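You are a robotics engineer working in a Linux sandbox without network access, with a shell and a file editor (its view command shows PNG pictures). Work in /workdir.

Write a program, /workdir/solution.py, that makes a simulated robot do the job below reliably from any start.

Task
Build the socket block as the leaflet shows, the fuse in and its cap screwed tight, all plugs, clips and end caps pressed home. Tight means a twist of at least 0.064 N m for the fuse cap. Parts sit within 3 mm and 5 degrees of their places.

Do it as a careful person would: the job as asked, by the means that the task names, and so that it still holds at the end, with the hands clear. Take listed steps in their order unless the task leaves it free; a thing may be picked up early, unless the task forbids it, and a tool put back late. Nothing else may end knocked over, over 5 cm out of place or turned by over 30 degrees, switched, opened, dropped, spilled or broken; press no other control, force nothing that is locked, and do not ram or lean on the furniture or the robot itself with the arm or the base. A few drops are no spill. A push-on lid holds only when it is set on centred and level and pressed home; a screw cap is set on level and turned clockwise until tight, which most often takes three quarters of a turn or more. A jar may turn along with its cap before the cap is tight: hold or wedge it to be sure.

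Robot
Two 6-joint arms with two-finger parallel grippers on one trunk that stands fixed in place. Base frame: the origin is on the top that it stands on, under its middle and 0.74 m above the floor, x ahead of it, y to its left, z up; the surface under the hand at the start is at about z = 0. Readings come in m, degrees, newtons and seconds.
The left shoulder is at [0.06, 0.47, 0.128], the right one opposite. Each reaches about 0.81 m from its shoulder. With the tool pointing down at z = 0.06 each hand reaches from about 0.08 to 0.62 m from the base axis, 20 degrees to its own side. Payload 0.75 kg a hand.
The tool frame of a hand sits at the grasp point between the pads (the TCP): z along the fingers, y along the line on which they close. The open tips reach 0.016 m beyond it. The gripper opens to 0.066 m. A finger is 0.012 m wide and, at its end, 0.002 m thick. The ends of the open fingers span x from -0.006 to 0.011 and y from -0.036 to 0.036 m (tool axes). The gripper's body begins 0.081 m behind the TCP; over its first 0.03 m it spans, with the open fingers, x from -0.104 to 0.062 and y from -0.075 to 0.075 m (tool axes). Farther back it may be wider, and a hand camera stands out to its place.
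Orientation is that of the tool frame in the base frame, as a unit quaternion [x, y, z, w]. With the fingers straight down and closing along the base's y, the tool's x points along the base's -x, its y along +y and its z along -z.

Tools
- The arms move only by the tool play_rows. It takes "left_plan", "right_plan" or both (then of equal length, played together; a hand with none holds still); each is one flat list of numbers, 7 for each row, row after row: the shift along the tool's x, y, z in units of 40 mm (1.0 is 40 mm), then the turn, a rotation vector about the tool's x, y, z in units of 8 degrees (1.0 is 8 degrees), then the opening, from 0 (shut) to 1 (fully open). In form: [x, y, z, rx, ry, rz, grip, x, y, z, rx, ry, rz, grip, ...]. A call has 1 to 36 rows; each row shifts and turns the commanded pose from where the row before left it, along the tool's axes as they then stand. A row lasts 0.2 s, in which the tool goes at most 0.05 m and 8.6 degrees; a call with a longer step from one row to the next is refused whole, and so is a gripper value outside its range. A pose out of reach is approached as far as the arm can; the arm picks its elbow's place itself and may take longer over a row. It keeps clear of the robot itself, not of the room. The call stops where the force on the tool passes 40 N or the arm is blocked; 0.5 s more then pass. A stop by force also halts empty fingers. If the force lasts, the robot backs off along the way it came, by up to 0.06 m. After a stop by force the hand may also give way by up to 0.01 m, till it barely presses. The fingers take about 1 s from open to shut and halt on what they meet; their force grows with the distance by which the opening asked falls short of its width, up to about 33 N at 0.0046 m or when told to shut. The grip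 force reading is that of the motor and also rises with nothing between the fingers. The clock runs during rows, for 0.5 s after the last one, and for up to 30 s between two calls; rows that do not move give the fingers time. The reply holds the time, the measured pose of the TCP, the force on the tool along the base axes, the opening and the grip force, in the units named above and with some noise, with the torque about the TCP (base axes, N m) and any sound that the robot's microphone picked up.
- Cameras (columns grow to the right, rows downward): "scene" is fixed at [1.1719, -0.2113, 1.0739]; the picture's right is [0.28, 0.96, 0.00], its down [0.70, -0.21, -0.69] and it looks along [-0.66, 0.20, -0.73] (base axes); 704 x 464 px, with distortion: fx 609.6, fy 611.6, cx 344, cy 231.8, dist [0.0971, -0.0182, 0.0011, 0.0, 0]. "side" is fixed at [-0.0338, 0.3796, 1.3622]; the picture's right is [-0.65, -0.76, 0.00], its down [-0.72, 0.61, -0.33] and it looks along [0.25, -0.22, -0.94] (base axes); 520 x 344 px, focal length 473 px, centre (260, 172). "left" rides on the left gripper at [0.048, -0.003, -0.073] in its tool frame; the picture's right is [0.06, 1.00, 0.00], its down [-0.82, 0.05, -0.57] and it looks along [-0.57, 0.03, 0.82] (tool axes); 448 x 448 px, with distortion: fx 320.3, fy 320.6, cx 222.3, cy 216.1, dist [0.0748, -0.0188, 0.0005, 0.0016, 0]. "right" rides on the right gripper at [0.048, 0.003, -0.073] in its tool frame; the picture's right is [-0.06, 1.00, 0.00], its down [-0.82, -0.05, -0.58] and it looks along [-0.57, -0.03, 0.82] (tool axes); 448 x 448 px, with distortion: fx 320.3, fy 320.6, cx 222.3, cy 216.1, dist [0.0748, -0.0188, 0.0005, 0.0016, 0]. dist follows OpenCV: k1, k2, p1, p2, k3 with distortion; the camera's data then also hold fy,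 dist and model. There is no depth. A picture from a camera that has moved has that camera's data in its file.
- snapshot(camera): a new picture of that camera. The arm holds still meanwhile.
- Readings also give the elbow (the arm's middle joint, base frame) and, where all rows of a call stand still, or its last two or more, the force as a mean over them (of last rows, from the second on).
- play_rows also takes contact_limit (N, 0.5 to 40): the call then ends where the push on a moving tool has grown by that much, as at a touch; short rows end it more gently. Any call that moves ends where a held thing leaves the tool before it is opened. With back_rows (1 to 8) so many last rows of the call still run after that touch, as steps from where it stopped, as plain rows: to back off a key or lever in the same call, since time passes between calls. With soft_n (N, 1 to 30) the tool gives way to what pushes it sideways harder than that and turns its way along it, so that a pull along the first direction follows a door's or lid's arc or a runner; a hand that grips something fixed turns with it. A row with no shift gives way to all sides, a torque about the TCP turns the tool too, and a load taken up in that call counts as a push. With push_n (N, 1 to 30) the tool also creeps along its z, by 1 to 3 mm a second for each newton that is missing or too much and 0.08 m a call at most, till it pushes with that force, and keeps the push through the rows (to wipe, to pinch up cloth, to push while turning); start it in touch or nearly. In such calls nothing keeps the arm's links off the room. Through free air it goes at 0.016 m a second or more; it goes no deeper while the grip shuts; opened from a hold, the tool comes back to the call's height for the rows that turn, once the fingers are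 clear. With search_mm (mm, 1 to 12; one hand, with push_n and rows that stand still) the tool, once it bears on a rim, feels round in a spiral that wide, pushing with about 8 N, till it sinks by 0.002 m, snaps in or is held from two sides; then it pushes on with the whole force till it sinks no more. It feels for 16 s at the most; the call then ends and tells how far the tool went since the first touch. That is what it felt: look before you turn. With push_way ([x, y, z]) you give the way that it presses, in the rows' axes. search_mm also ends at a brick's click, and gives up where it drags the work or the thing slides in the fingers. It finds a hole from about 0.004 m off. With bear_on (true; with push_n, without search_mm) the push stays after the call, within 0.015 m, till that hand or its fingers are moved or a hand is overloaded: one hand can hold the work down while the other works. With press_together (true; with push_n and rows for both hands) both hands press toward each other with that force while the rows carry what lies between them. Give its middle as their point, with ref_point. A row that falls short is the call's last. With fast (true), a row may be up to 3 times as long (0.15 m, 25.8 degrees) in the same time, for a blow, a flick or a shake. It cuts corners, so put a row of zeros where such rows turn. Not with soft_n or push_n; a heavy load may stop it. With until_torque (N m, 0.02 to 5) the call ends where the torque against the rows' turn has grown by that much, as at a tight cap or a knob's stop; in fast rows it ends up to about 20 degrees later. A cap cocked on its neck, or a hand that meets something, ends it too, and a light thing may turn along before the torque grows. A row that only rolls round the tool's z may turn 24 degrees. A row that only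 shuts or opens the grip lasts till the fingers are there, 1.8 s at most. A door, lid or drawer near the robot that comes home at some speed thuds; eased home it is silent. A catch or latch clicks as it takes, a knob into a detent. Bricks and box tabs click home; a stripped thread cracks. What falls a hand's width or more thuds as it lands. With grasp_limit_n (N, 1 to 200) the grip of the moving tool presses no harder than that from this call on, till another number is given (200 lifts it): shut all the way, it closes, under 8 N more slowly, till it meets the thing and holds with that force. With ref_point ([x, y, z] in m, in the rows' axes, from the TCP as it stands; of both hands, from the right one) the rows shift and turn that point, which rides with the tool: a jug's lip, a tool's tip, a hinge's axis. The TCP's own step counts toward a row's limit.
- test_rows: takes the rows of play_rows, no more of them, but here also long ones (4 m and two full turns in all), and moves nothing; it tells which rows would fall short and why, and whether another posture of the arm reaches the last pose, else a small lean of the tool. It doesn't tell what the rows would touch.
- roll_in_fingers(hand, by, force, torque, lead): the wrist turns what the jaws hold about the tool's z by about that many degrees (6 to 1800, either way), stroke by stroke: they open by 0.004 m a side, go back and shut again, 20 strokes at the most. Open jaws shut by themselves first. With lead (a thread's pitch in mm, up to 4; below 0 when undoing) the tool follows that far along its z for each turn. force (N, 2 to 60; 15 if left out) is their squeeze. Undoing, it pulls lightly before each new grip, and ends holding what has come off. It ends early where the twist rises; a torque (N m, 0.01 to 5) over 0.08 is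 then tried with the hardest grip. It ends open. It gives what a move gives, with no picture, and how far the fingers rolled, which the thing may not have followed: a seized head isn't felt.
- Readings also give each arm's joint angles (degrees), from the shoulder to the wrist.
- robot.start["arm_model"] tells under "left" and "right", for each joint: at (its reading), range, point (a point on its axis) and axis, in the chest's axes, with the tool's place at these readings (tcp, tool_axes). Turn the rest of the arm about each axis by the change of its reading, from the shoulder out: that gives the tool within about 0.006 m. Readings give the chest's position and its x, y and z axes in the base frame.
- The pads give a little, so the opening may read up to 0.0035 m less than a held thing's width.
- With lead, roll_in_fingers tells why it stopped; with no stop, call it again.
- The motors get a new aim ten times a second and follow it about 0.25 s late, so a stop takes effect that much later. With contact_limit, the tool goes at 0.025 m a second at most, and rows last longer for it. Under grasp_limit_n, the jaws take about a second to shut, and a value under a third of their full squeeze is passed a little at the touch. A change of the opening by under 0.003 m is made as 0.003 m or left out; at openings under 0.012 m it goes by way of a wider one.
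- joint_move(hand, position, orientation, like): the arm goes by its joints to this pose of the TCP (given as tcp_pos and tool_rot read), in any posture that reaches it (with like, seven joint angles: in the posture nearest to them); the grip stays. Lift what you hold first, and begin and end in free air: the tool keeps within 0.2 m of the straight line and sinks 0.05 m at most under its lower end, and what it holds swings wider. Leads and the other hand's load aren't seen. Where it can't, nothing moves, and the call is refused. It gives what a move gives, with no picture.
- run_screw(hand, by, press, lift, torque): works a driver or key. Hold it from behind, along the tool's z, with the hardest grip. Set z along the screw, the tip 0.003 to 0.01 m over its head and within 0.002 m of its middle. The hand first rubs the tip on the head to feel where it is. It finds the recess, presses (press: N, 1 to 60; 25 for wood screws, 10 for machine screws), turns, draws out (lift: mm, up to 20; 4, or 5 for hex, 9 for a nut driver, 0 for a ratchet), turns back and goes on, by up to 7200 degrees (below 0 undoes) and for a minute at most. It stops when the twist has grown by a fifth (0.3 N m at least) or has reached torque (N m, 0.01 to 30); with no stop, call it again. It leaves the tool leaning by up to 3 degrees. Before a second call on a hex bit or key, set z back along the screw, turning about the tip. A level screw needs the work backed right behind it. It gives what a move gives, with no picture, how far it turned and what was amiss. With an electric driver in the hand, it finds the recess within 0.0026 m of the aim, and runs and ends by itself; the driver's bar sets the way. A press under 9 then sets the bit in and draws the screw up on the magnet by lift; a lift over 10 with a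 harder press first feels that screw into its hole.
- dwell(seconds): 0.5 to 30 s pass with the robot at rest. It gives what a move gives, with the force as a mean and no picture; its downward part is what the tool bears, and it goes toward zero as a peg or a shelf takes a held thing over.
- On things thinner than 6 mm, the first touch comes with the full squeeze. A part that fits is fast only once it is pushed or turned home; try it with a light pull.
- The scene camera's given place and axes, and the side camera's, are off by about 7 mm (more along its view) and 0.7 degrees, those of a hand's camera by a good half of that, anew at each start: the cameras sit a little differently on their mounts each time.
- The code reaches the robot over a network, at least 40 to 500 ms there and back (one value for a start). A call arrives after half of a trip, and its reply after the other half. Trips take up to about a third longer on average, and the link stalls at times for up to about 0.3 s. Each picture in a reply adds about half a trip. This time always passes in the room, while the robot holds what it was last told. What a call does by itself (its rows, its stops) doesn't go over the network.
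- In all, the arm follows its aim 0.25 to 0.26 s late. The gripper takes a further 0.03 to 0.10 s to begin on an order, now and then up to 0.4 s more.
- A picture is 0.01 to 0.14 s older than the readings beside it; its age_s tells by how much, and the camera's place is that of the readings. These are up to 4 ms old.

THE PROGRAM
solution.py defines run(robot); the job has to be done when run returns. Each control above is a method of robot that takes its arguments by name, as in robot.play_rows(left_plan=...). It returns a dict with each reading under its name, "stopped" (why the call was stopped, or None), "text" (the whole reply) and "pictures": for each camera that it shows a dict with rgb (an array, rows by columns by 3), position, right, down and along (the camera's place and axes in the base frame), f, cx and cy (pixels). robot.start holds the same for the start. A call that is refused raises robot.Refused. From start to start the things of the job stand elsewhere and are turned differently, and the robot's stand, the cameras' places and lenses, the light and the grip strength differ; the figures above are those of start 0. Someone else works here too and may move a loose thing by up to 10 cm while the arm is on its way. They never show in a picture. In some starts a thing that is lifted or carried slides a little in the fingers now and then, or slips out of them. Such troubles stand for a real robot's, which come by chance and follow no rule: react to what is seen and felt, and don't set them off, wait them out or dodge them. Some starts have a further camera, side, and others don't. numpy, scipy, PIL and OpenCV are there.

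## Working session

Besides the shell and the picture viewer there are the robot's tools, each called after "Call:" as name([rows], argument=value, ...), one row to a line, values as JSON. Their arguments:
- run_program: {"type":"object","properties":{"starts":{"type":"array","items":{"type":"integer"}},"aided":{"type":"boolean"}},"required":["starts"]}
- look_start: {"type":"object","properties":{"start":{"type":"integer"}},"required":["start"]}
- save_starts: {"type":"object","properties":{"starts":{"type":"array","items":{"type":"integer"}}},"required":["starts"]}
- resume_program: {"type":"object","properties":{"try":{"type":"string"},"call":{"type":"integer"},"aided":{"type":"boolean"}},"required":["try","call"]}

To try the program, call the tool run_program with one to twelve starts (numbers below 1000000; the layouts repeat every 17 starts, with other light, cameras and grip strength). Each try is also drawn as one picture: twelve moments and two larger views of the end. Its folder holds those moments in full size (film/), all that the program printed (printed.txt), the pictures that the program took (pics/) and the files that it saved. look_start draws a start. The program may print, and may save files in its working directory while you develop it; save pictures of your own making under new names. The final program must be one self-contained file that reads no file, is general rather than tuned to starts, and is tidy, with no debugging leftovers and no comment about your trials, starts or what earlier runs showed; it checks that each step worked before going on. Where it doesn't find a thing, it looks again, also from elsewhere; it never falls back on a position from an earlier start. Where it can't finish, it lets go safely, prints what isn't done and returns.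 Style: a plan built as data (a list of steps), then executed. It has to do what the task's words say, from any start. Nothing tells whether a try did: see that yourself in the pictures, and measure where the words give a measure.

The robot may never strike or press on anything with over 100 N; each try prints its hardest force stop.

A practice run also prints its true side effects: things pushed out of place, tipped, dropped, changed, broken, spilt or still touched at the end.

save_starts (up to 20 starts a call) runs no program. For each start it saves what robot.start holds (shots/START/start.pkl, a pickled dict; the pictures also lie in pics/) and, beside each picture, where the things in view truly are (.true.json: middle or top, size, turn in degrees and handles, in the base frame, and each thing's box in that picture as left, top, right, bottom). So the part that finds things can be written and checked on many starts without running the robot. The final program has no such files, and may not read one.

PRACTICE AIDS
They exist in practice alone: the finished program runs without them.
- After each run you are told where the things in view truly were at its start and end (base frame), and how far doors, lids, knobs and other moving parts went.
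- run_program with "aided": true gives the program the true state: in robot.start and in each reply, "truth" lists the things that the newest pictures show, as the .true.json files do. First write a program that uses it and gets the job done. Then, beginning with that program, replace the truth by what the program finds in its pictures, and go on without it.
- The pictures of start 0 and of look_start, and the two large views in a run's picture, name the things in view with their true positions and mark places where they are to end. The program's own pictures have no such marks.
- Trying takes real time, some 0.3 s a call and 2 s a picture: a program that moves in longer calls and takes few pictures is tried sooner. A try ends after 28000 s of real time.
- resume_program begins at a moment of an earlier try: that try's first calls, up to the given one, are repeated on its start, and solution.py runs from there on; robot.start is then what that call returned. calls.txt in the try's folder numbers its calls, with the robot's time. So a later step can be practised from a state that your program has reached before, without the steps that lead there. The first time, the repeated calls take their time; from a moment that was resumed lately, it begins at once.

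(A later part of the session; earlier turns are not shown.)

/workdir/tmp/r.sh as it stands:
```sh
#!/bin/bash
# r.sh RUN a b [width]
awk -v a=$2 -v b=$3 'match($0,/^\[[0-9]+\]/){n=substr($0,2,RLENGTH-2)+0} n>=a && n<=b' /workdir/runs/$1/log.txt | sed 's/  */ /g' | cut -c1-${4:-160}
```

```bash
cd /workdir; tmp/r.sh 035_start85 355 385 170; echo; tmp/r.sh 035_start85 598 615 170; echo; tmp/r.sh 035_start86 950 975 170; echo; tmp/r.sh 035_start88 133 160 170; echo; tmp/r.sh 035_start90 1025 1045 170; echo; tmp/r.sh 035_start92 408 430 170
```

```text
[359] measure grey outlet [ 0.55 0.57 -0.63 -0.5 -0.04 0.3 ] edges 0.80/219 at [-0.42 26.8 37.91] -89.9 rail [-0.43 0.44 0.07]
[359] RESULT grey outlet False [-0.42 1.8 -0.09 0.21 0.02 0.01]
[359] saved s3 {'snap': 1}
[359] === step 4 red outlet t 610.2
[364] confirm red outlet [-0.62 -0.13 -0. 0. -0.01 -0.44] <fill 0.78 edges 0.71/277 q 2.20 lead 20>
[364] plan red outlet [('pick', 'left', 0), ('put', 'left', 0), ('pick', 'right', 0), ('fit', 'right', 0)]
[366] before grasp red outlet [0.07 0.03 0.52 0.37 1.14 0.29] <fill 0.78 edges 0.79/192 q 2.36 lead 0> <cam 0.92/194 ok 1.2>
[369] BLOCKED left [ 1.15 -1.13 1.97 -0.17 -0.13 0.06] [-14.4, 14.7, -2.2]
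[370] at grasp red outlet [ 0.84 -1.02 -19.73 -0.33 -0.13 0.07] sweep 7.0 width 55.9
[371] TROUBLE Trouble('the left hand did not get the red outlet') 
[377] confirm red outlet [ 0.08 -0.17 -0.03 0.02 0. 0.32] <fill 0.79 edges 0.75/271 q 2.30 lead 20>
[377] plan red outlet [('pick', 'left', 0), ('put', 'left', 0), ('pick', 'right', 0), ('fit', 'right', 0)]
[379] before grasp red outlet [ 0.68 0.15 -0.71 0.14 0.31 -0.17] <fill 0.84 edges 0.89/173 q 2.62 lead 0> <cam 0.96/28 ok 0.1>
[383] at grasp red outlet [ 0.31 -0.41 0.22 -0.08 -0.07 0.16] sweep 7.0 width 66.0
[384] closed 49.0 of 49.4 [ 0.52 -0.61 2.52 -0.08 -0.07 0.15]

[599] before grasp end cap [-0.13 0. -0.22 0.22 0.39 0.27] <fill 0.64 edges 0.88/145 q 2.40 lead 0> <cam 0.73/400 ok 1.4>
[602] at grasp end cap [ 0.38 -0.46 -0.26 0.08 0.02 0.13] sweep 5.5 width 50.0
[603] closed 38.1 of 38.7 [-0.03 -0.68 -0.05 -0.08 0.19 -0.2 ]
[605] inspect 1 end cap [-0.83 -0.15 0.75 3.85 -0.39 0.24] share 0.88 of 143 lead 20 width 38.1 <cam 0.67/379 ok 1.0>
[605] plan end cap [('pass', 'left', 70), ('fit', 'right', 0)]
[607] inspect 1 end cap [-0.04 0.13 0.14 0.09 0.02 -0. ] share 0.87 of 142 lead 20 width 38.1 <cam 0.82/119 ok 0.8>
[607] TROUBLE Trouble('the right arm does not reach') 
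[607] plan end cap [('pass', 'left', 70), ('fit', 'right', 0)]
[609] inspect 1 end cap [-0.03 0.13 0.15 0.09 -0.02 0. ] share 0.86 of 142 lead 20 width 38.1 <cam 0.81/113 ok 0.4>
[611] hand over end cap [ 1.52 -0.08 -0.8 0.82 -0.36 -0.24] share 0.84 of 65 <cam 0.00/0 UNTRUSTED 0.0> [0.83, 0.79, 0.37, 0.79, 0.84]
[614] at grasp end cap [-0.15 -0. -0.46 -0.04 0.09 0.21] sweep 4.5 width 66.0
[615] closed 57.0 of 57.6 [ 0.24 -0.1 -0.47 -0.17 0.2 0.18]

[951] measure clip [ 0.44 -0.15 0.29 -0.27 -0.36 0.37] edges 0.88/76 at [47.08 75.09 28.53] 90.3 rail [-0.46 0.69 -0.09]
[951] RESULT clip True [ 0.08 0.09 0.63 -0.65 -0. 0.42]
[951] saved s10 {'snap': 3}
[951] === step 11 clip t 1641.7
[957] confirm clip [ 0.26 -0.25 -0.02 0. -0. -0.82] <fill 0.71 edges 0.91/117 q 2.53 lead 15>
[957] plan clip []
[957] dislodge clip 5.754645 right
[959] before grasp clip [ 0.15 -0.01 0.03 0.2 -0.27 -0.16] <fill 0.61 edges 0.91/66 q 2.43 lead 0> <cam 0.97/52 ok 0.7>
[963] STOPPED right right hand out of reach, approached as far as the arm can
[963] at grasp clip [-2.76 -0.84 -2.67 -0.22 0.94 0.37] sweep 4.0 width 34.0
[964] TROUBLE Trouble('the right hand did not get the clip') 
[971] confirm clip [ 0.23 0.09 0.56 -0.07 -1.03 0.48] <fill 0.71 edges 0.94/119 q 2.59 lead 20>
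[971] plan clip [('pick', 'right', 14), ('put', 'right', 15), ('pick', 'left', 0), ('pass', 'left', 39), ('fit', 'right', 0)]
[973] before grasp clip [ 0.28 0.1 0.04 -0.04 0.01 -0.12] <fill 0.54 edges 0.90/64 q 2.34 lead 0> <cam 0.90/149 ok 0.7>

[133] confirm switch module [ 0.38 -0.58 -2.3 -1.55 -0.94 -0.66] <fill 0.07 edges 0.84/320 q 1.74 lead 20>
[135] confirm switch module [ 0.3 -0.43 -0.08 0. -0. -0.77] <fill 0.28 edges 0.74/531 q 1.76 lead 20>
[137] confirm switch module [ 0.17 -0.33 -0.11 -0.04 0.01 -0.37] <fill 0.35 edges 0.73/738 q 1.82 lead 20>
[137] plan switch module [('pick', 'right', 15), ('fit', 'right', 15)]
[140] before grasp switch module [-0.2 0.1 0.17 -0. -0.1 0.2 ] <fill 0.22 edges 0.87/192 q 1.96 lead 0> <cam 0.90/216 ok 1.1>
[145] BLOCKED right [ 2.13 0.77 4.75 0.38 -0.35 0.03] [-12.2, -13.2, -2.9]
[146] at grasp switch module [ 3.24 1.77 7.99 0.66 -0.57 0.03] sweep 7.0 width 55.8
[147] TROUBLE Trouble('the right hand did not get the switch module') 
[155] confirm switch module [ 0.52 0.26 -1.93 -0.09 -0.15 0.23] <fill 0.09 edges 0.84/317 q 1.77 lead 20>
[158] confirm switch module [-0.02 0.09 0.09 0.03 -0.01 -0.51] <fill 0.30 edges 0.75/533 q 1.79 lead 20>
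[160] confirm switch module [ 0.01 0.02 0.04 0. 0.02 -0.1 ] <fill 0.36 edges 0.74/742 q 1.84 lead 20>
[160] plan switch module [('pick', 'left', 15), ('put', 'left', 15), ('pick', 'right', 0), ('fit', 'right', 0)]

[1025] at grasp clip [ 0.24 0.66 0.68 -0. 0. 0.14] sweep 7.0 width 40.9
[1026] closed 26.1 of 26.9 [-0.08 0.59 0.69 0.06 0.16 0.12]
[1028] inspect 1 clip [-0.02 0.3 0.36 0. 1.36 -0.04] share 0.86 of 71 lead 11 width 26.1 <cam 0.91/118 ok 0.7>
[1028] plan clip [('put', 'right', 15), ('pick', 'left', 0), ('pass', 'left', 36), ('fit', 'right', 0)]
[1031] inspect 1 clip [ 0.19 0.39 0.25 2.04 0.66 -0.01] share 0.80 of 87 lead 11 width 26.1 <cam 0.66/129 ok 2.1>
[1035] BLOCKED right [ 1.01 -0.45 -2.56 -0.29 0.06 0.5 ] [-3.8, -11.7, 0.5]
[1039] lowered clip [-2.18 0.17 0.18 0.13 0.2 0.2 ]

[413] measure charger module [ 0.99 0.19 -0.53 -0.34 -0.25 -0.05] edges 0.86/205 at [ -0.28 -73.49 37.95] -90.1 rail [-0.72 0.92 -0.13]
[413] RESULT charger module False [-0.28 1.51 -0.05 0.01 -0.15 0.04]
[413] saved s5 {'snap': 1}
[413] === step 6 data module t 722.4
[415] ADRIFT left [ 0.21 2.1 -4.52 -0.04 2.41 0.12]
[420] confirm data module [ 0.24 -0.03 -0.01 -0.04 0.03 -0.54] <fill 0.61 edges 0.79/325 q 2.19 lead 20>
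[420] plan data module [('pick', 'left', 0), ('put', 'left', 0), ('pick', 'right', 0), ('fit', 'right', 0)]
[422] before grasp data module [-0.21 0.09 -0.25 -0.12 -0.21 0.23] <fill 0.63 edges 0.86/189 q 2.36 lead 0> <cam 0.90/340 ok 1.3>
[426] at grasp data module [-0.23 0.32 -0.41 0.11 0.22 -0.05] sweep 7.0 width 55.9
[427] closed 41.1 of 41.6 [-0.03 0.71 0.09 0.2 0.27 -0.47]
[428] STOPPED left stopped in row 7 (left hand): the held thing left the tool; the commanded pose is now the measured one
[428] TROUBLE Slip('the data module slipped out of the left hand') 
```

View /workdir/runs/035_start89/film.png

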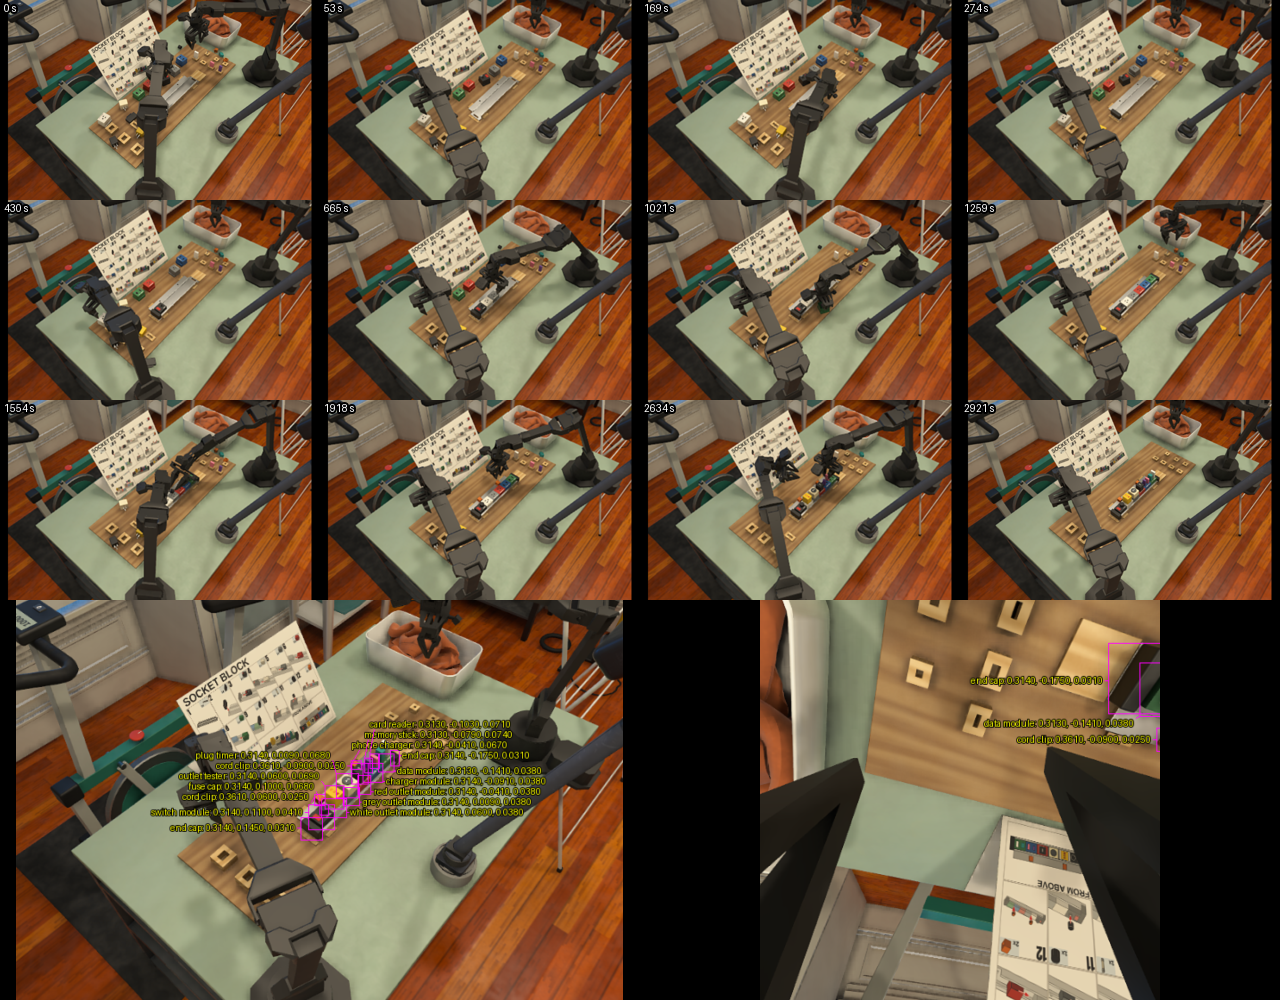

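View /workdir/start0/pics/000_scene.png

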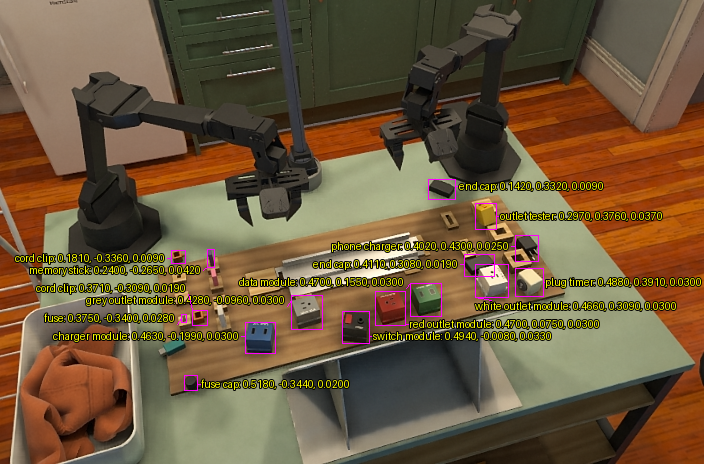

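```bash
cd /workdir; sed -n 100,163p src/c_models.py; ls shots | head; ls shots/0 shots/0/pics
```

```text
    def __init__(self, colour, half, shape, same=(), tip=0.0, is_round=False, stands=False, mark=None, jaws=(0, 1)):
        self.colour, self.half, self.shape, self.tip, self.is_round = colour, np.array(half, float), shape.done(), tip, is_round
        self.same, self.stands, self.mark, self.jaws = [np.eye(3), *same], stands, mark, (0,) if is_round else jaws
        self.skin = np.concatenate([solid.skin(5) for solid in self.shape.solids])
        self.hull = (Shape().rod(0, 0, -half[2], half[2], half[0]) if is_round else Shape().box(-self.half, self.half, 1.5)).done()
        self.lookalikes = []
        for R in CUBE_TURNS:
            if np.abs(np.abs(R) @ self.half - self.half).max() < 5 and not any(self.agree(R, S) for S in self.lookalikes):
                self.lookalikes.append(R)

    def span(self, axis):
        """The middle and the width of what the fingers hold when they close along an axis."""
        tip = self.tip * (axis == 2)
        return -EZ * tip / 2, 2 * self.half[axis] + tip

    def agree(self, A, B, tolerance=40):
        """Whether two orientations are the same to this part."""
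        if self.is_round:
            return any(angle_between(A[:3, :3] @ S[:, 2], B[:3, 2]) < tolerance for S in self.same)
        return any(norm(logv(A[:3, :3] @ S @ B[:3, :3].T)) < tolerance for S in self.same)


def lopsided(points):
    """The mark of a part that is brighter at these points than opposite them."""
    return np.array([points, points @ HALF_TURN])


def module(colour, dress):
    shape = Shape().box((-24.7, -20.8, -10), (24.7, 20.8, 20), foot=0).box((-24.5, -24.8, -20), (24.5, 24.8, -10), foot=0.5)
    label = np.array([(x, y, 20) for x in range(-14, 15, 2) for y in (-17.5, -16)], float)
    return Kind(colour, (24.7, 20.8, 20), dress(shape), stands=True, mark=lopsided(label * (1, -1, 1) if colour == "white" else label))


def outlet_top(shape):
    return shape.rect(-7.9, -0.4, -7.6, -5, 20).rect(-7.9, -0.4, 5, 7.6, 20).circle(7.85, 0, 20, 2.9)


def switch_top(shape):
    return shape.box((-20.8, -10.9, 20), (-8.1, 10.9, 23.6)).rod(10.2, 0, 20, 25.2, 6.6).circle(10.2, 0, 25.2, 3.35)


def charger_top(shape):
    return shape.rect(-14.8, -9.2, -6.8, 6.8, 20).rect(9.2, 14.8, -6.8, 6.8, 20)


def data_top(shape):
    return shape.rect(-16.3, -7.7, -6.5, 6.5, 20).rect(9.6, 14.2, -8, 8, 20)


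def body(half, radius, spacing=2.0):
    return Shape(spacing).box(np.negative(half), half, radius)


def plug(colour, half, radius, dial=0.0, mark=None):
    shape, foot = body(half, radius), -half[2]
    for x in (-6.35, 6.35):
        shape.box((x - 0.75, 0.8, foot - 15.8), (x + 0.75, 6.9, foot), weight=0.5)
    shape.rod(0, -7.6, foot - 19.5, foot, 2.2, 0.7, (1, 0))
    if dial:
        shape.rod(0, 0, half[2], half[2] + 3.7, dial)
    return Kind(colour, half, shape, tip=19.5, mark=mark)


0
1
10
11
12
13
14
15
16
2
shots/0:
pics
start.pkl

shots/0/pics:
000_left.json
000_left.png
000_left.true.json
000_right.json
000_right.png
000_right.true.json
000_scene.json
000_scene.png
000_scene.true.json
000_side.json
000_side.png
000_side.true.json
```

Call:
run_program(starts=[93,94,95,96,97,98,99,100])

```text
start 93: the program ran to its end; ended at 2946 s after 1381 calls; force stops 0; side effects: none; picture: runs/036_start93/film.png
truly, at the start (base frame, m): switch module middle [0.47, -0.055, 0.033], turned -90.0 degrees; white outlet module middle [0.338, 0.393, 0.03], turned 86.0 degrees; grey outlet module middle [0.47, -0.135, 0.03], turned -90.0 degrees; red outlet module middle [0.47, 0.025, 0.03], turned -90.0 degrees; charger module middle [0.427, -0.216, 0.03], turned 179.0 degrees; data module middle [0.47, 0.105, 0.03], turned -90.0 degrees; fuse middle [0.375, -0.39, 0.028], turned -90.0 degrees; end cap middle [0.177, 0.244, 0.014], turned -180.0 degrees; end cap middle [0.37, 0.21, 0.019], turned -95.0 degrees; fuse cap middle [0.44, -0.413, 0.02], turned 165.0 degrees; cord clip middle [0.205, -0.403, 0.019], turned 178.0 degrees; cord clip middle [0.341, -0.363, 0.019], turned -124.0 degrees; outlet tester middle [0.196, 0.349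, 0.024], turned -140.0 degrees; plug timer middle [0.391, 0.466, 0.029], turned 103.0 degrees; phone charger middle [0.539, 0.286, 0.022], turned 136.0 degrees; memory stick middle [0.24, -0.315, 0.042], turned 0.0 degrees
truly, at the end (base frame, m): switch module middle [0.314, 0.111, 0.041], turned -90.0 degrees; white outlet module middle [0.314, 0.061, 0.038], turned -90.0 degrees; grey outlet module middle [0.314, 0.009, 0.038], turned -90.0 degrees; red outlet module middle [0.314, -0.041, 0.038], turned -90.0 degrees; charger module middle [0.314, -0.091, 0.038], turned -90.0 degrees; data module middle [0.313, -0.142, 0.038], turned -90.0 degrees; end cap middle [0.314, -0.176, 0.031], turned -90.0 degrees; end cap middle [0.314, 0.145, 0.031], turned -90.0 degrees; fuse cap middle [0.314, 0.101, 0.068], turned 91.0 degrees; cord clip middle [0.361, -0.091, 0.025], turned 90.0 degrees; cord clip middle [0.361, 0.059, 0.025], turned 90.0 degrees; outlet tester middle [0.314, 0.061, 0.069], turned 0.0 degrees; plug timer middle [0.314, 0.009, 0.067], turned 0.0 degrees; phone charger middle [0.314, -0.041, 0.067], turned 0.0 degrees; memory stick middle [0.314, -0.079, 0.074], turned 0.0 degrees; card reader middle [0.313, -0.103, 0.071], turned -179.0 degrees
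The socket block is built.

start 94: the program ran to its end; ended at 2740 s after 1447 calls; force stops 0; side effects: none; picture: runs/036_start94/film.png
truly, at the start (base frame, m): switch module middle [0.45, 0.002, 0.033], turned -151.0 degrees; white outlet module middle [0.448, 0.47, 0.027], turned 145.0 degrees; grey outlet module middle [0.47, -0.085, 0.03], turned -90.0 degrees; red outlet module middle [0.47, 0.075, 0.03], turned -90.0 degrees; charger module middle [0.467, -0.229, 0.03], turned -153.0 degrees; data module middle [0.425, 0.175, 0.03], turned 144.0 degrees; fuse middle [0.375, -0.34, 0.028], turned -90.0 degrees; end cap middle [0.241, 0.331, 0.022], turned 94.0 degrees; end cap middle [0.428, 0.269, 0.019], turned -174.0 degrees; fuse cap middle [0.471, -0.309, 0.02], turned -66.0 degrees; cord clip middle [0.188, -0.354, 0.011], turned -160.0 degrees; cord clip middle [0.305, -0.396, 0.015], turned -80.0 degrees; outlet tester middle [0.15, 0.3, 0.016], turned -91.0 degrees; plug timer middle [0.382, 0.348, 0.03], turned -3.0 degrees; phone charger middle [0.527, 0.382, 0.025], turned -150.0 degrees; memory stick middle [0.24, -0.265, 0.042], turned 0.0 degrees
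truly, at the end (base frame, m): switch module middle [0.314, 0.161, 0.041], turned -90.0 degrees; white outlet module middle [0.313, 0.111, 0.038], turned -90.0 degrees; grey outlet module middle [0.313, 0.061, 0.038], turned -90.0 degrees; red outlet module middle [0.313, 0.011, 0.038], turned -90.0 degrees; charger module middle [0.313, -0.039, 0.038], turned -90.0 degrees; data module middle [0.314, -0.091, 0.038], turned -91.0 degrees; end cap middle [0.314, -0.125, 0.031], turned 90.0 degrees; end cap middle [0.314, 0.195, 0.031], turned -90.0 degrees; fuse cap middle [0.314, 0.151, 0.068], turned -46.0 degrees; cord clip middle [0.361, -0.04, 0.025], turned 89.0 degrees; cord clip middle [0.361, 0.11, 0.025], turned 90.0 degrees; outlet tester middle [0.313, 0.111, 0.069], turned 0.0 degrees; plug timer middle [0.313, 0.061, 0.067], turned 0.0 degrees; phone charger middle [0.313, 0.011, 0.067], turned 0.0 degrees; memory stick middle [0.313, -0.027, 0.074], turned 0.0 degrees; card reader middle [0.313, -0.051, 0.071], turned 0.0 degrees
The socket block is built.

start 95: the program ran to its end; ended at 2576 s after 1430 calls; force stops 0; side effects: none; picture: runs/036_start95/film.png
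truly, at the start (base frame, m): switch module middle [0.45, -0.018, 0.033], turned 139.0 degrees; white outlet module middle [0.395, 0.466, 0.028], turned 45.0 degrees; grey outlet module middle [0.488, -0.095, 0.03], turned 172.0 degrees; red outlet module middle [0.47, 0.075, 0.03], turned -90.0 degrees; charger module middle [0.464, -0.225, 0.03], turned 157.0 degrees; data module middle [0.47, 0.155, 0.03], turned -90.0 degrees; fuse middle [0.375, -0.34, 0.028], turned -90.0 degrees; end cap middle [0.26, 0.3, 0.033], turned -90.0 degrees; end cap middle [0.352, 0.258, 0.019], turned 72.0 degrees; fuse cap middle [0.446, -0.295, 0.02], turned 92.0 degrees; cord clip middle [0.174, -0.285, 0.009], turned -113.0 degrees; cord clip middle [0.321, -0.374, 0.019], turned -75.0 degrees; outlet tester middle [0.173, 0.308, 0.016], turned 93.0 degrees; plug timer middle [0.434, 0.28, 0.03], turned 75.0 degrees; phone charger middle [0.325, 0.484, 0.015], turned -75.0 degrees; memory stick middle [0.24, -0.265, 0.042], turned 0.0 degrees
truly, at the end (base frame, m): switch module middle [0.316, 0.162, 0.041], turned -91.0 degrees; white outlet module middle [0.315, 0.112, 0.038], turned -91.0 degrees; grey outlet module middle [0.315, 0.063, 0.038], turned -91.0 degrees; red outlet module middle [0.315, 0.013, 0.038], turned -91.0 degrees; charger module middle [0.314, -0.04, 0.038], turned -90.0 degrees; data module middle [0.314, -0.091, 0.038], turned -90.0 degrees; end cap middle [0.316, 0.196, 0.031], turned -90.0 degrees; end cap middle [0.314, -0.125, 0.031], turned -90.0 degrees; fuse cap middle [0.316, 0.152, 0.068], turned 11.0 degrees; cord clip middle [0.361, -0.039, 0.025], turned 90.0 degrees; cord clip middle [0.362, 0.111, 0.025], turned 89.0 degrees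; outlet tester middle [0.315, 0.113, 0.069], turned -1.0 degrees; plug timer middle [0.315, 0.063, 0.067], turned -1.0 degrees; phone charger middle [0.315, 0.013, 0.067], turned -1.0 degrees; memory stick middle [0.314, -0.028, 0.074], turned 0.0 degrees; card reader middle [0.314, -0.051, 0.071], turned -1.0 degrees
The socket block is built.

start 96: the program ran to its end; ended at 2523 s after 1417 calls; force stops 0; side effects: none; picture: runs/036_start96/film.png
truly, at the start (base frame, m): switch module middle [0.396, -0.2, 0.033], turned -1.0 degrees; white outlet module middle [0.469, 0.256, 0.03], turned 90.0 degrees; grey outlet module middle [0.443, -0.083, 0.03], turned -40.0 degrees; red outlet module middle [0.419, 0.065, 0.03], turned -90.0 degrees; charger module middle [0.493, -0.17, 0.03], turned -93.0 degrees; data module middle [0.47, 0.155, 0.03], turned -90.0 degrees; fuse middle [0.375, -0.34, 0.028], turned -90.0 degrees; end cap middle [0.248, 0.343, 0.019], turned 94.0 degrees; end cap middle [0.355, 0.3, 0.033], turned -90.0 degrees; fuse cap middle [0.492, -0.237, 0.02], turned -80.0 degrees; cord clip middle [0.242, -0.397, 0.009], turned 164.0 degrees; cord clip middle [0.333, -0.378, 0.019], turned -121.0 degrees; outlet tester middle [0.178, 0.36, 0.016], turned 10.0 degrees; plug timer middle [0.393, 0.426, 0.031], turned -168.0 degrees; phone charger middle [0.468, 0.406, 0.025], turned -169.0 degrees; memory stick middle [0.24, -0.265, 0.042], turned 0.0 degrees
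truly, at the end (base frame, m): switch module middle [0.315, 0.162, 0.041], turned -90.0 degrees; white outlet module middle [0.314, 0.113, 0.038], turned -90.0 degrees; grey outlet module middle [0.314, 0.062, 0.038], turned -90.0 degrees; red outlet module middle [0.314, 0.012, 0.038], turned -90.0 degrees; charger module middle [0.314, -0.04, 0.038], turned -90.0 degrees; data module middle [0.314, -0.09, 0.038], turned -90.0 degrees; end cap middle [0.314, -0.124, 0.031], turned -90.0 degrees; end cap middle [0.315, 0.196, 0.031], turned -90.0 degrees; fuse cap middle [0.315, 0.152, 0.068], turned -115.0 degrees; cord clip middle [0.361, -0.039, 0.025], turned -90.0 degrees; cord clip middle [0.361, 0.111, 0.025], turned 90.0 degrees; outlet tester middle [0.314, 0.113, 0.069], turned 0.0 degrees; plug timer middle [0.314, 0.062, 0.067], turned 0.0 degrees; phone charger middle [0.315, 0.012, 0.067], turned 0.0 degrees; memory stick middle [0.314, -0.028, 0.074], turned 180.0 degrees; card reader middle [0.313, -0.052, 0.071], turned 0.0 degrees
The socket block is built.

start 97: the program ran to its end; ended at 3228 s after 1529 calls; force stops 0; side effects: none; picture: runs/036_start97/film.png
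truly, at the start (base frame, m): switch module middle [0.491, 0.004, 0.033], turned 96.0 degrees; white outlet module middle [0.411, 0.33, 0.03], turned -118.0 degrees; grey outlet module middle [0.422, -0.07, 0.03], turned 164.0 degrees; red outlet module middle [0.47, 0.075, 0.03], turned -90.0 degrees; charger module middle [0.41, -0.206, 0.03], turned -50.0 degrees; data module middle [0.428, 0.202, 0.03], turned 173.0 degrees; fuse middle [0.375, -0.34, 0.028], turned -90.0 degrees; end cap middle [0.284, 0.332, 0.022], turned 75.0 degrees; end cap middle [0.524, 0.29, 0.019], turned 2.0 degrees; fuse cap middle [0.551, -0.275, 0.01], turned -99.0 degrees; cord clip middle [0.23, -0.394, 0.012], turned -90.0 degrees; cord clip middle [0.404, -0.312, 0.019], turned 129.0 degrees; outlet tester middle [0.188, 0.373, 0.019], turned -86.0 degrees; plug timer middle [0.343, 0.447, 0.03], turned 157.0 degrees; phone charger middle [0.417, 0.488, 0.017], turned 11.0 degrees; memory stick middle [0.24, -0.265, 0.042], turned 0.0 degrees
truly, at the end (base frame, m): switch module middle [0.314, 0.161, 0.041], turned -90.0 degrees; white outlet module middle [0.313, 0.112, 0.038], turned -90.0 degrees; grey outlet module middle [0.313, 0.062, 0.038], turned -90.0 degrees; red outlet module middle [0.313, 0.012, 0.038], turned -90.0 degrees; charger module middle [0.313, -0.041, 0.038], turned -90.0 degrees; data module middle [0.313, -0.091, 0.038], turned -90.0 degrees; end cap middle [0.314, 0.195, 0.031], turned 90.0 degrees; end cap middle [0.313, -0.125, 0.031], turned 90.0 degrees; fuse cap middle [0.314, 0.151, 0.068], turned 37.0 degrees; cord clip middle [0.361, 0.11, 0.025], turned 90.0 degrees; cord clip middle [0.36, -0.04, 0.025], turned -90.0 degrees;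 outlet tester middle [0.313, 0.112, 0.069], turned 0.0 degrees; plug timer middle [0.313, 0.062, 0.067], turned 0.0 degrees; phone charger middle [0.313, 0.012, 0.067], turned 0.0 degrees; memory stick middle [0.313, -0.029, 0.074], turned 179.0 degrees; card reader middle [0.313, -0.053, 0.071], turned 0.0 degrees
The socket block is built.

start 98: the program ran to its end; ended at 2747 s after 1458 calls; force stops 0; side effects: none; picture: runs/036_start98/film.png
truly, at the start (base frame, m): switch module middle [0.45, 0.049, 0.033], turned 20.0 degrees; white outlet module middle [0.496, 0.31, 0.03], turned -85.0 degrees; grey outlet module middle [0.497, -0.031, 0.03], turned 13.0 degrees; red outlet module middle [0.47, 0.125, 0.03], turned -90.0 degrees; charger module middle [0.429, -0.119, 0.03], turned 22.0 degrees; data module middle [0.47, 0.205, 0.03], turned -90.0 degrees; fuse middle [0.375, -0.29, 0.028], turned -90.0 degrees; end cap middle [0.218, 0.342, 0.021], turned -180.0 degrees; end cap middle [0.386, 0.303, 0.019], turned -105.0 degrees; fuse cap middle [0.474, -0.207, 0.02], turned 66.0 degrees; cord clip middle [0.278, -0.349, 0.009], turned -86.0 degrees; cord clip middle [0.346, -0.274, 0.019], turned 56.0 degrees; outlet tester middle [0.214, 0.408, 0.026], turned -10.0 degrees; plug timer middle [0.376, 0.392, 0.032], turned 7.0 degrees; phone charger middle [0.505, 0.393, 0.025], turned -166.0 degrees; memory stick middle [0.24, -0.215, 0.042], turned 0.0 degrees
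truly, at the end (base frame, m): switch module middle [0.315, 0.211, 0.041], turned -90.0 degrees; white outlet module middle [0.314, 0.161, 0.038], turned -90.0 degrees; grey outlet module middle [0.314, 0.111, 0.038], turned -90.0 degrees; red outlet module middle [0.314, 0.062, 0.038], turned -90.0 degrees; charger module middle [0.314, 0.008, 0.038], turned -90.0 degrees; data module middle [0.314, -0.042, 0.038], turned -90.0 degrees; end cap middle [0.314, -0.076, 0.031], turned -90.0 degrees; end cap middle [0.315, 0.245, 0.031], turned 90.0 degrees; fuse cap middle [0.315, 0.201, 0.068], turned 25.0 degrees; cord clip middle [0.361, 0.159, 0.025], turned 90.0 degrees; cord clip middle [0.361, 0.009, 0.025], turned 90.0 degrees; outlet tester middle [0.314, 0.161, 0.069], turned 0.0 degrees; plug timer middle [0.314, 0.112, 0.067], turned 0.0 degrees; phone charger middle [0.314, 0.062, 0.067], turned 0.0 degrees; memory stick middle [0.314, 0.02, 0.074], turned 179.0 degrees; card reader middle [0.313, -0.004, 0.071], turned -180.0 degrees
The socket block is built.

start 99: the program ran to its end; ended at 2568 s after 1449 calls; force stops 0; side effects: none; picture: runs/036_start99/film.png
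truly, at the start (base frame, m): switch module middle [0.47, -0.005, 0.033], turned -90.0 degrees; white outlet module middle [0.494, 0.32, 0.03], turned -15.0 degrees; grey outlet module middle [0.45, -0.078, 0.03], turned -143.0 degrees; red outlet module middle [0.47, 0.075, 0.03], turned -90.0 degrees; charger module middle [0.47, -0.165, 0.03], turned -90.0 degrees; data module middle [0.47, 0.155, 0.03], turned -90.0 degrees; fuse middle [0.375, -0.34, 0.028], turned -90.0 degrees; end cap middle [0.225, 0.347, 0.019], turned -161.0 degrees; end cap middle [0.458, 0.233, 0.019], turned -136.0 degrees; fuse cap middle [0.501, -0.273, 0.02], turned -167.0 degrees; cord clip middle [0.19, -0.25, 0.009], turned -8.0 degrees; cord clip middle [0.339, -0.298, 0.019], turned -88.0 degrees; outlet tester middle [0.142, 0.304, 0.016], turned 145.0 degrees; plug timer middle [0.424, 0.334, 0.03], turned -147.0 degrees; phone charger middle [0.321, 0.478, 0.018], turned 10.0 degrees; memory stick middle [0.24, -0.265, 0.042], turned 0.0 degrees
truly, at the end (base frame, m): switch module middle [0.315, 0.16, 0.041], turned -90.0 degrees; white outlet module middle [0.314, 0.111, 0.038], turned -90.0 degrees; grey outlet module middle [0.314, 0.061, 0.038], turned -90.0 degrees; red outlet module middle [0.314, 0.008, 0.038], turned -90.0 degrees; charger module middle [0.314, -0.042, 0.038], turned -90.0 degrees; data module middle [0.314, -0.092, 0.038], turned -90.0 degrees; end cap middle [0.314, -0.126, 0.031], turned 90.0 degrees; end cap middle [0.315, 0.194, 0.031], turned 90.0 degrees; fuse cap middle [0.315, 0.15, 0.068], turned -60.0 degrees; cord clip middle [0.361, -0.041, 0.025], turned -90.0 degrees; cord clip middle [0.362, 0.109, 0.025], turned 90.0 degrees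; outlet tester middle [0.314, 0.111, 0.069], turned 0.0 degrees; plug timer middle [0.314, 0.061, 0.067], turned 0.0 degrees; phone charger middle [0.314, 0.008, 0.068], turned 0.0 degrees; memory stick middle [0.314, -0.03, 0.074], turned 0.0 degrees; card reader middle [0.314, -0.054, 0.071], turned 1.0 degrees
The socket block is built.

start 100: the program ran to its end; ended at 2915 s after 1493 calls; force stops 0; side effects: none; picture: runs/036_start100/film.png
truly, at the start (base frame, m): switch module middle [0.47, -0.005, 0.033], turned -90.0 degrees; white outlet module middle [0.462, 0.266, 0.03], turned 111.0 degrees; grey outlet module middle [0.393, -0.181, 0.03], turned -174.0 degrees; red outlet module middle [0.47, 0.075, 0.03], turned -90.0 degrees; charger module middle [0.454, -0.099, 0.03], turned 66.0 degrees; data module middle [0.465, 0.17, 0.03], turned 129.0 degrees; fuse middle [0.375, -0.34, 0.028], turned -90.0 degrees; end cap middle [0.214, 0.323, 0.019], turned -144.0 degrees; end cap middle [0.333, 0.247, 0.019], turned 68.0 degrees; fuse cap middle [0.508, -0.258, 0.02], turned 114.0 degrees; cord clip middle [0.272, -0.365, 0.019], turned 177.0 degrees; cord clip middle [0.435, -0.33, 0.019], turned -87.0 degrees; outlet tester middle [0.255, 0.39, 0.044], turned 0.0 degrees; plug timer middle [0.478, 0.421, 0.03], turned 114.0 degrees; phone charger middle [0.347, 0.347, 0.025], turned 102.0 degrees; memory stick middle [0.24, -0.265, 0.042], turned 0.0 degrees
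truly, at the end (base frame, m): switch module middle [0.314, 0.161, 0.041], turned -90.0 degrees; white outlet module middle [0.314, 0.112, 0.038], turned -90.0 degrees; grey outlet module middle [0.314, 0.062, 0.038], turned -91.0 degrees; red outlet module middle [0.314, 0.012, 0.038], turned -91.0 degrees; charger module middle [0.313, -0.041, 0.038], turned -90.0 degrees; data module middle [0.313, -0.091, 0.038], turned -90.0 degrees; end cap middle [0.314, -0.125, 0.031], turned 90.0 degrees; end cap middle [0.314, 0.195, 0.031], turned 90.0 degrees; fuse cap middle [0.314, 0.151, 0.068], turned -13.0 degrees; cord clip middle [0.361, -0.04, 0.025], turned -90.0 degrees; cord clip middle [0.361, 0.11, 0.025], turned 89.0 degrees; outlet tester middle [0.314, 0.112, 0.07], turned 0.0 degrees; plug timer middle [0.314, 0.062, 0.067], turned -1.0 degrees; phone charger middle [0.314, 0.012, 0.067], turned -1.0 degrees; memory stick middle [0.313, -0.029, 0.074], turned -180.0 degrees; card reader middle [0.313, -0.053, 0.071], turned 0.0 degrees
The socket block is built.
```

```bash
cd /workdir; grep -a "TROUBLE\|FAILED\|STOPPED\|BLOCKED\|ADRIFT\|MEND\|pressed again\|tamp\|wide look\|thud" runs/036_*/log.txt | sed 's/runs.036_start//; s/.log.txt//; s/  */ /g' | cut -c1-130; grep -a "saved s18" runs/036_*/log.txt; wc -l src/*.py; python3 tmp/final.py
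```

```text
100:[151] STOPPED right stopped in row 5 (right hand): the held thing left the tool; the commanded pose is now the measured one
100:[151] TROUBLE Slip('the switch module slipped out of the right hand') 
100:[158] wide look switch module True
100:[558] STOPPED right stopped in row 11 (right hand): the held thing left the tool; the commanded pose is now the measured one
100:[558] TROUBLE Slip('the data module slipped out of the right hand') 
100:[565] wide look data module True
100:[829] BLOCKED left [-0.96 1.83 -3.44 0.44 0.31 0.08] [6.9, -8.3, -1.7]
100:[1190] BLOCKED left [ 0.74 -0.02 -2.91 0.23 -0.01 -0.26] [-11.5, 1.2, 27.3]
93:[404] TROUBLE Trouble('the red outlet is no longer where it was') 
94:[77] TROUBLE Trouble('the end cap is no longer where it was') 
94:[1014] TROUBLE Trouble('the left arm does not reach') 
94:[1016] TROUBLE Trouble('the left arm does not reach') 
95:[95] TROUBLE Trouble('the switch module is no longer where it was') 
97:[394] BLOCKED left [ 0.89 -0.21 3.26 -0.06 -0.1 0.06] [-6.2, 6.0, -4.9]
97:[396] TROUBLE Trouble('the left hand did not get the red outlet') 
98:[533] TROUBLE Trouble('the data module is no longer where it was') 
runs/036_start100/log.txt:[1492] saved s18 {'snap': 12, 'pop': 1}
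runs/036_start93/log.txt:[1380] saved s18 {'snap': 11}
runs/036_start94/log.txt:[1446] saved s18 {'snap': 11}
runs/036_start95/log.txt:[1429] saved s18 {'snap': 11}
runs/036_start96/log.txt:[1416] saved s18 {'snap': 12, 'pop': 1}
runs/036_start97/log.txt:[1528] saved s18 {'snap': 11}
runs/036_start98/log.txt:[1457] saved s18 {'snap': 11}
runs/036_start99/log.txt:[1448] saved s18 {'snap': 11}
   180 src/a_geom.py
   159 src/b_shape.py
   204 src/c_models.py
   231 src/d_view.py
   112 src/e_calib.py
   235 src/f_arm.py
   400 src/g_find.py
   247 src/h_cell.py
   260 src/i_grasp.py
   335 src/j_hands.py
   568 src/k_job.py
  2931 total
unused globals set()
unused methods set()
unread attributes set()
undefined set()
2889 lines; longest 140 ; over 140: 0
```

```bash
cd /workdir; tmp/r.sh 036_start94 990 1040 220; echo ------; tmp/r.sh 036_start100 1160 1210 220
```

```text
[991] inspect 1 outlet tester [ 0.69 -0.09 -0.32 0.03 -0.17 -0.54] share 0.82 of 130 lead 19 width 34.8 <cam 0.69/286 ok 0.6>
[994] lowered outlet tester [-0.21 -0.35 0.23 0.1 -0.13 0.31]
[1002] confirm outlet tester [ 0.25 -0.27 -0.01 -0.01 -0.01 0.98] <fill 0.68 edges 0.82/158 q 2.32 lead 20>
[1002] plan outlet tester [('pick', 'right', 0), ('pass', 'right', 55), ('fit', 'left', 0)]
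[1004] before grasp outlet tester [ 0.08 0.14 -0.05 0.1 0.19 -0.21] <fill 0.69 edges 0.90/94 q 2.48 lead 0> <cam 0.71/167 ok 0.7>
[1008] at grasp outlet tester [-0.71 0.32 0.01 -0.09 0.16 0.04] sweep 7.0 width 49.9
[1009] closed 34.8 of 35.8 [-0.5 1.01 1. -0.06 0.01 -0.05]
[1011] inspect 1 outlet tester [ 0.69 0.01 -0.16 -0.01 -0.99 0.11] share 0.89 of 91 lead 20 width 34.8 <cam 0.57/134 ok 0.4>
[1011] plan outlet tester [('pass', 'right', 55), ('fit', 'left', 0)]
[1014] inspect 1 outlet tester [ 0.58 -0. -0.18 -0. -0.54 0.13] share 0.90 of 88 lead 20 width 34.8 <cam 0.88/177 ok 0.7>
[1014] TROUBLE Trouble('the left arm does not reach') 
[1014] plan outlet tester [('pass', 'right', 55), ('fit', 'left', 0)]
[1016] inspect 1 outlet tester [ 0.58 0. -0.18 -0.03 -0.54 0.11] share 0.88 of 88 lead 20 width 34.8 <cam 0.90/175 ok 0.6>
[1016] TROUBLE Trouble('the left arm does not reach') 
[1016] plan outlet tester [('pass', 'right', 55), ('fit', 'left', 0)]
[1018] inspect 1 outlet tester [ 0.58 0.01 -0.2 0. -0.53 0.11] share 0.90 of 88 lead 20 width 34.8 <cam 0.89/177 ok 0.8>
[1020] hand over outlet tester [-0.69 -1.69 -1.47 -0.25 -0.25 -0.32] share 0.83 of 50 <cam 0.84/204 ok 0.7> [0.83, 0.58, 0.82, 0.5, 0.68]
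[1025] at grasp outlet tester [-0.15 -0.13 0.16 0.04 0.13 -0.17] sweep 4.5 width 40.8
[1026] closed 30.9 of 32.2 [-0.33 -1.16 1.14 -0.27 -0.02 -0.33]
[1030] inspect 1 outlet tester [ 1.47 0.64 -1.56 -0.07 3.05 0. ] share 0.81 of 64 lead 20 width 30.9 <cam 0.80/151 ok 0.4>
[1030] plan outlet tester [('fit', 'left', 3)]
[1034] inspect 2 outlet tester [ 0.75 -0.36 -1.06 -0.2 -2.9 -0.29] share 0.80 of 135 lead 20 width 30.9 <cam 0.67/274 ok 1.3> <cam 0.89/215 ok 0.3>
[1034] measure white outlet [-0.28 -0.08 -0.17 -0.03 -0.17 0.09] edges 0.87/119 at [-0.29 74.19 37.87] -90.1 rail [-0.68 -0.14 0.05]
[1038] hover [0. 0.] [-0.08 0.06 2.43 -0.08 0.04 -0.16]
[1039] feel 0 [-0.08 0.19 0.31 -0.31 -0.18 -0.28] [1.7, -1.6, 4.1]
[1040] feel 2 [ 0.02 0.4 -1.38 -0.2 -0.18 -0.28] [-3.8, 6.3, 0.6]
------
[1160] push 13 [-0.3 0.03 7.31 -0.13 -0.08 -0.02] [ 1.97 -4.11 12.4 ] [0. 0.] bend 64
[1161] push 17 [-0.3 0.24 6.51 -0.14 -0.08 0.14] [ 2.57 -4.72 15.2 ] [0. 0.] bend 64
[1162] push 20 [-0.4 0.34 4.92 -0.22 -0.16 0.13] [ 4.34 -9.03 18.6 ] [0. 0.] bend 64
[1163] HEARD snap
[1163] push 23 [ 0.01 0.39 0.09 -0.14 0.08 0.69] [ 4.43 -9.33 21.3 ] [0. 0.] bend 64
[1164] pressed plug timer {'snap': 1} [-0.03 0.8 0.09 -0.14 0.08 0.61]
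[1172] measure plug timer [-0.15 0.54 -0.2 0.03 0.43 -0.12] edges 0.87/186 at [-0.28 26.38 75.01] -0.6 rail [-0.62 0.56 -0. ]
[1172] RESULT plug timer True [-0.18 1.34 -0.11 -0.1 0.51 0.5 ]
[1172] saved s13 {'snap': 6}
[1172] === step 14 phone charger t 2246.5
[1176] measure red outlet [ 0.02 0.8 0.01 0.02 -0.07 0.34] edges 0.85/189 at [ -0.51 -24.13 37.74] -90.3 rail [-0.58 0.51 0.01]
[1181] confirm phone charger [-0.25 -0.38 0.02 0. 0. 0.28] <fill 0.70 edges 0.80/140 q 2.30 lead 20>
[1181] plan phone charger [('pick', 'left', 0), ('pass', 'left', 44), ('fit', 'right', 0)]
[1183] before grasp phone charger [ 0.14 0.21 0.28 -0.11 0.25 0.07] <fill 0.78 edges 0.78/98 q 2.34 lead 0> <cam 0.91/319 ok 1.3>
[1190] BLOCKED left [ 0.74 -0.02 -2.91 0.23 -0.01 -0.26] [-11.5, 1.2, 27.3]
[1191] at grasp phone charger [ 0.43 -0.12 -3.02 0.22 0.11 -0.37] sweep 2.5 width 37.4
[1192] closed 30.9 of 31.8 [-0.37 -0.21 -3.04 0.21 0.22 -0.37]
[1194] inspect 1 phone charger [-0.56 -0.02 0.35 -0.04 1.06 0.34] share 0.84 of 114 lead 20 width 30.9 <cam 0.91/276 ok 1.3>
[1194] plan phone charger [('put', 'left', 0), ('pick', 'right', 0), ('pass', 'right', 42), ('fit', 'left', 0)]
[1197] inspect 1 phone charger [-0.25 0.13 0.07 0.25 -0.36 -0.12] share 0.83 of 114 lead 20 width 30.9 <cam 0.88/121 ok 1.2>
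[1204] lowered phone charger [-0.47 -0.23 0.3 -0.08 0.06 0.04]
```

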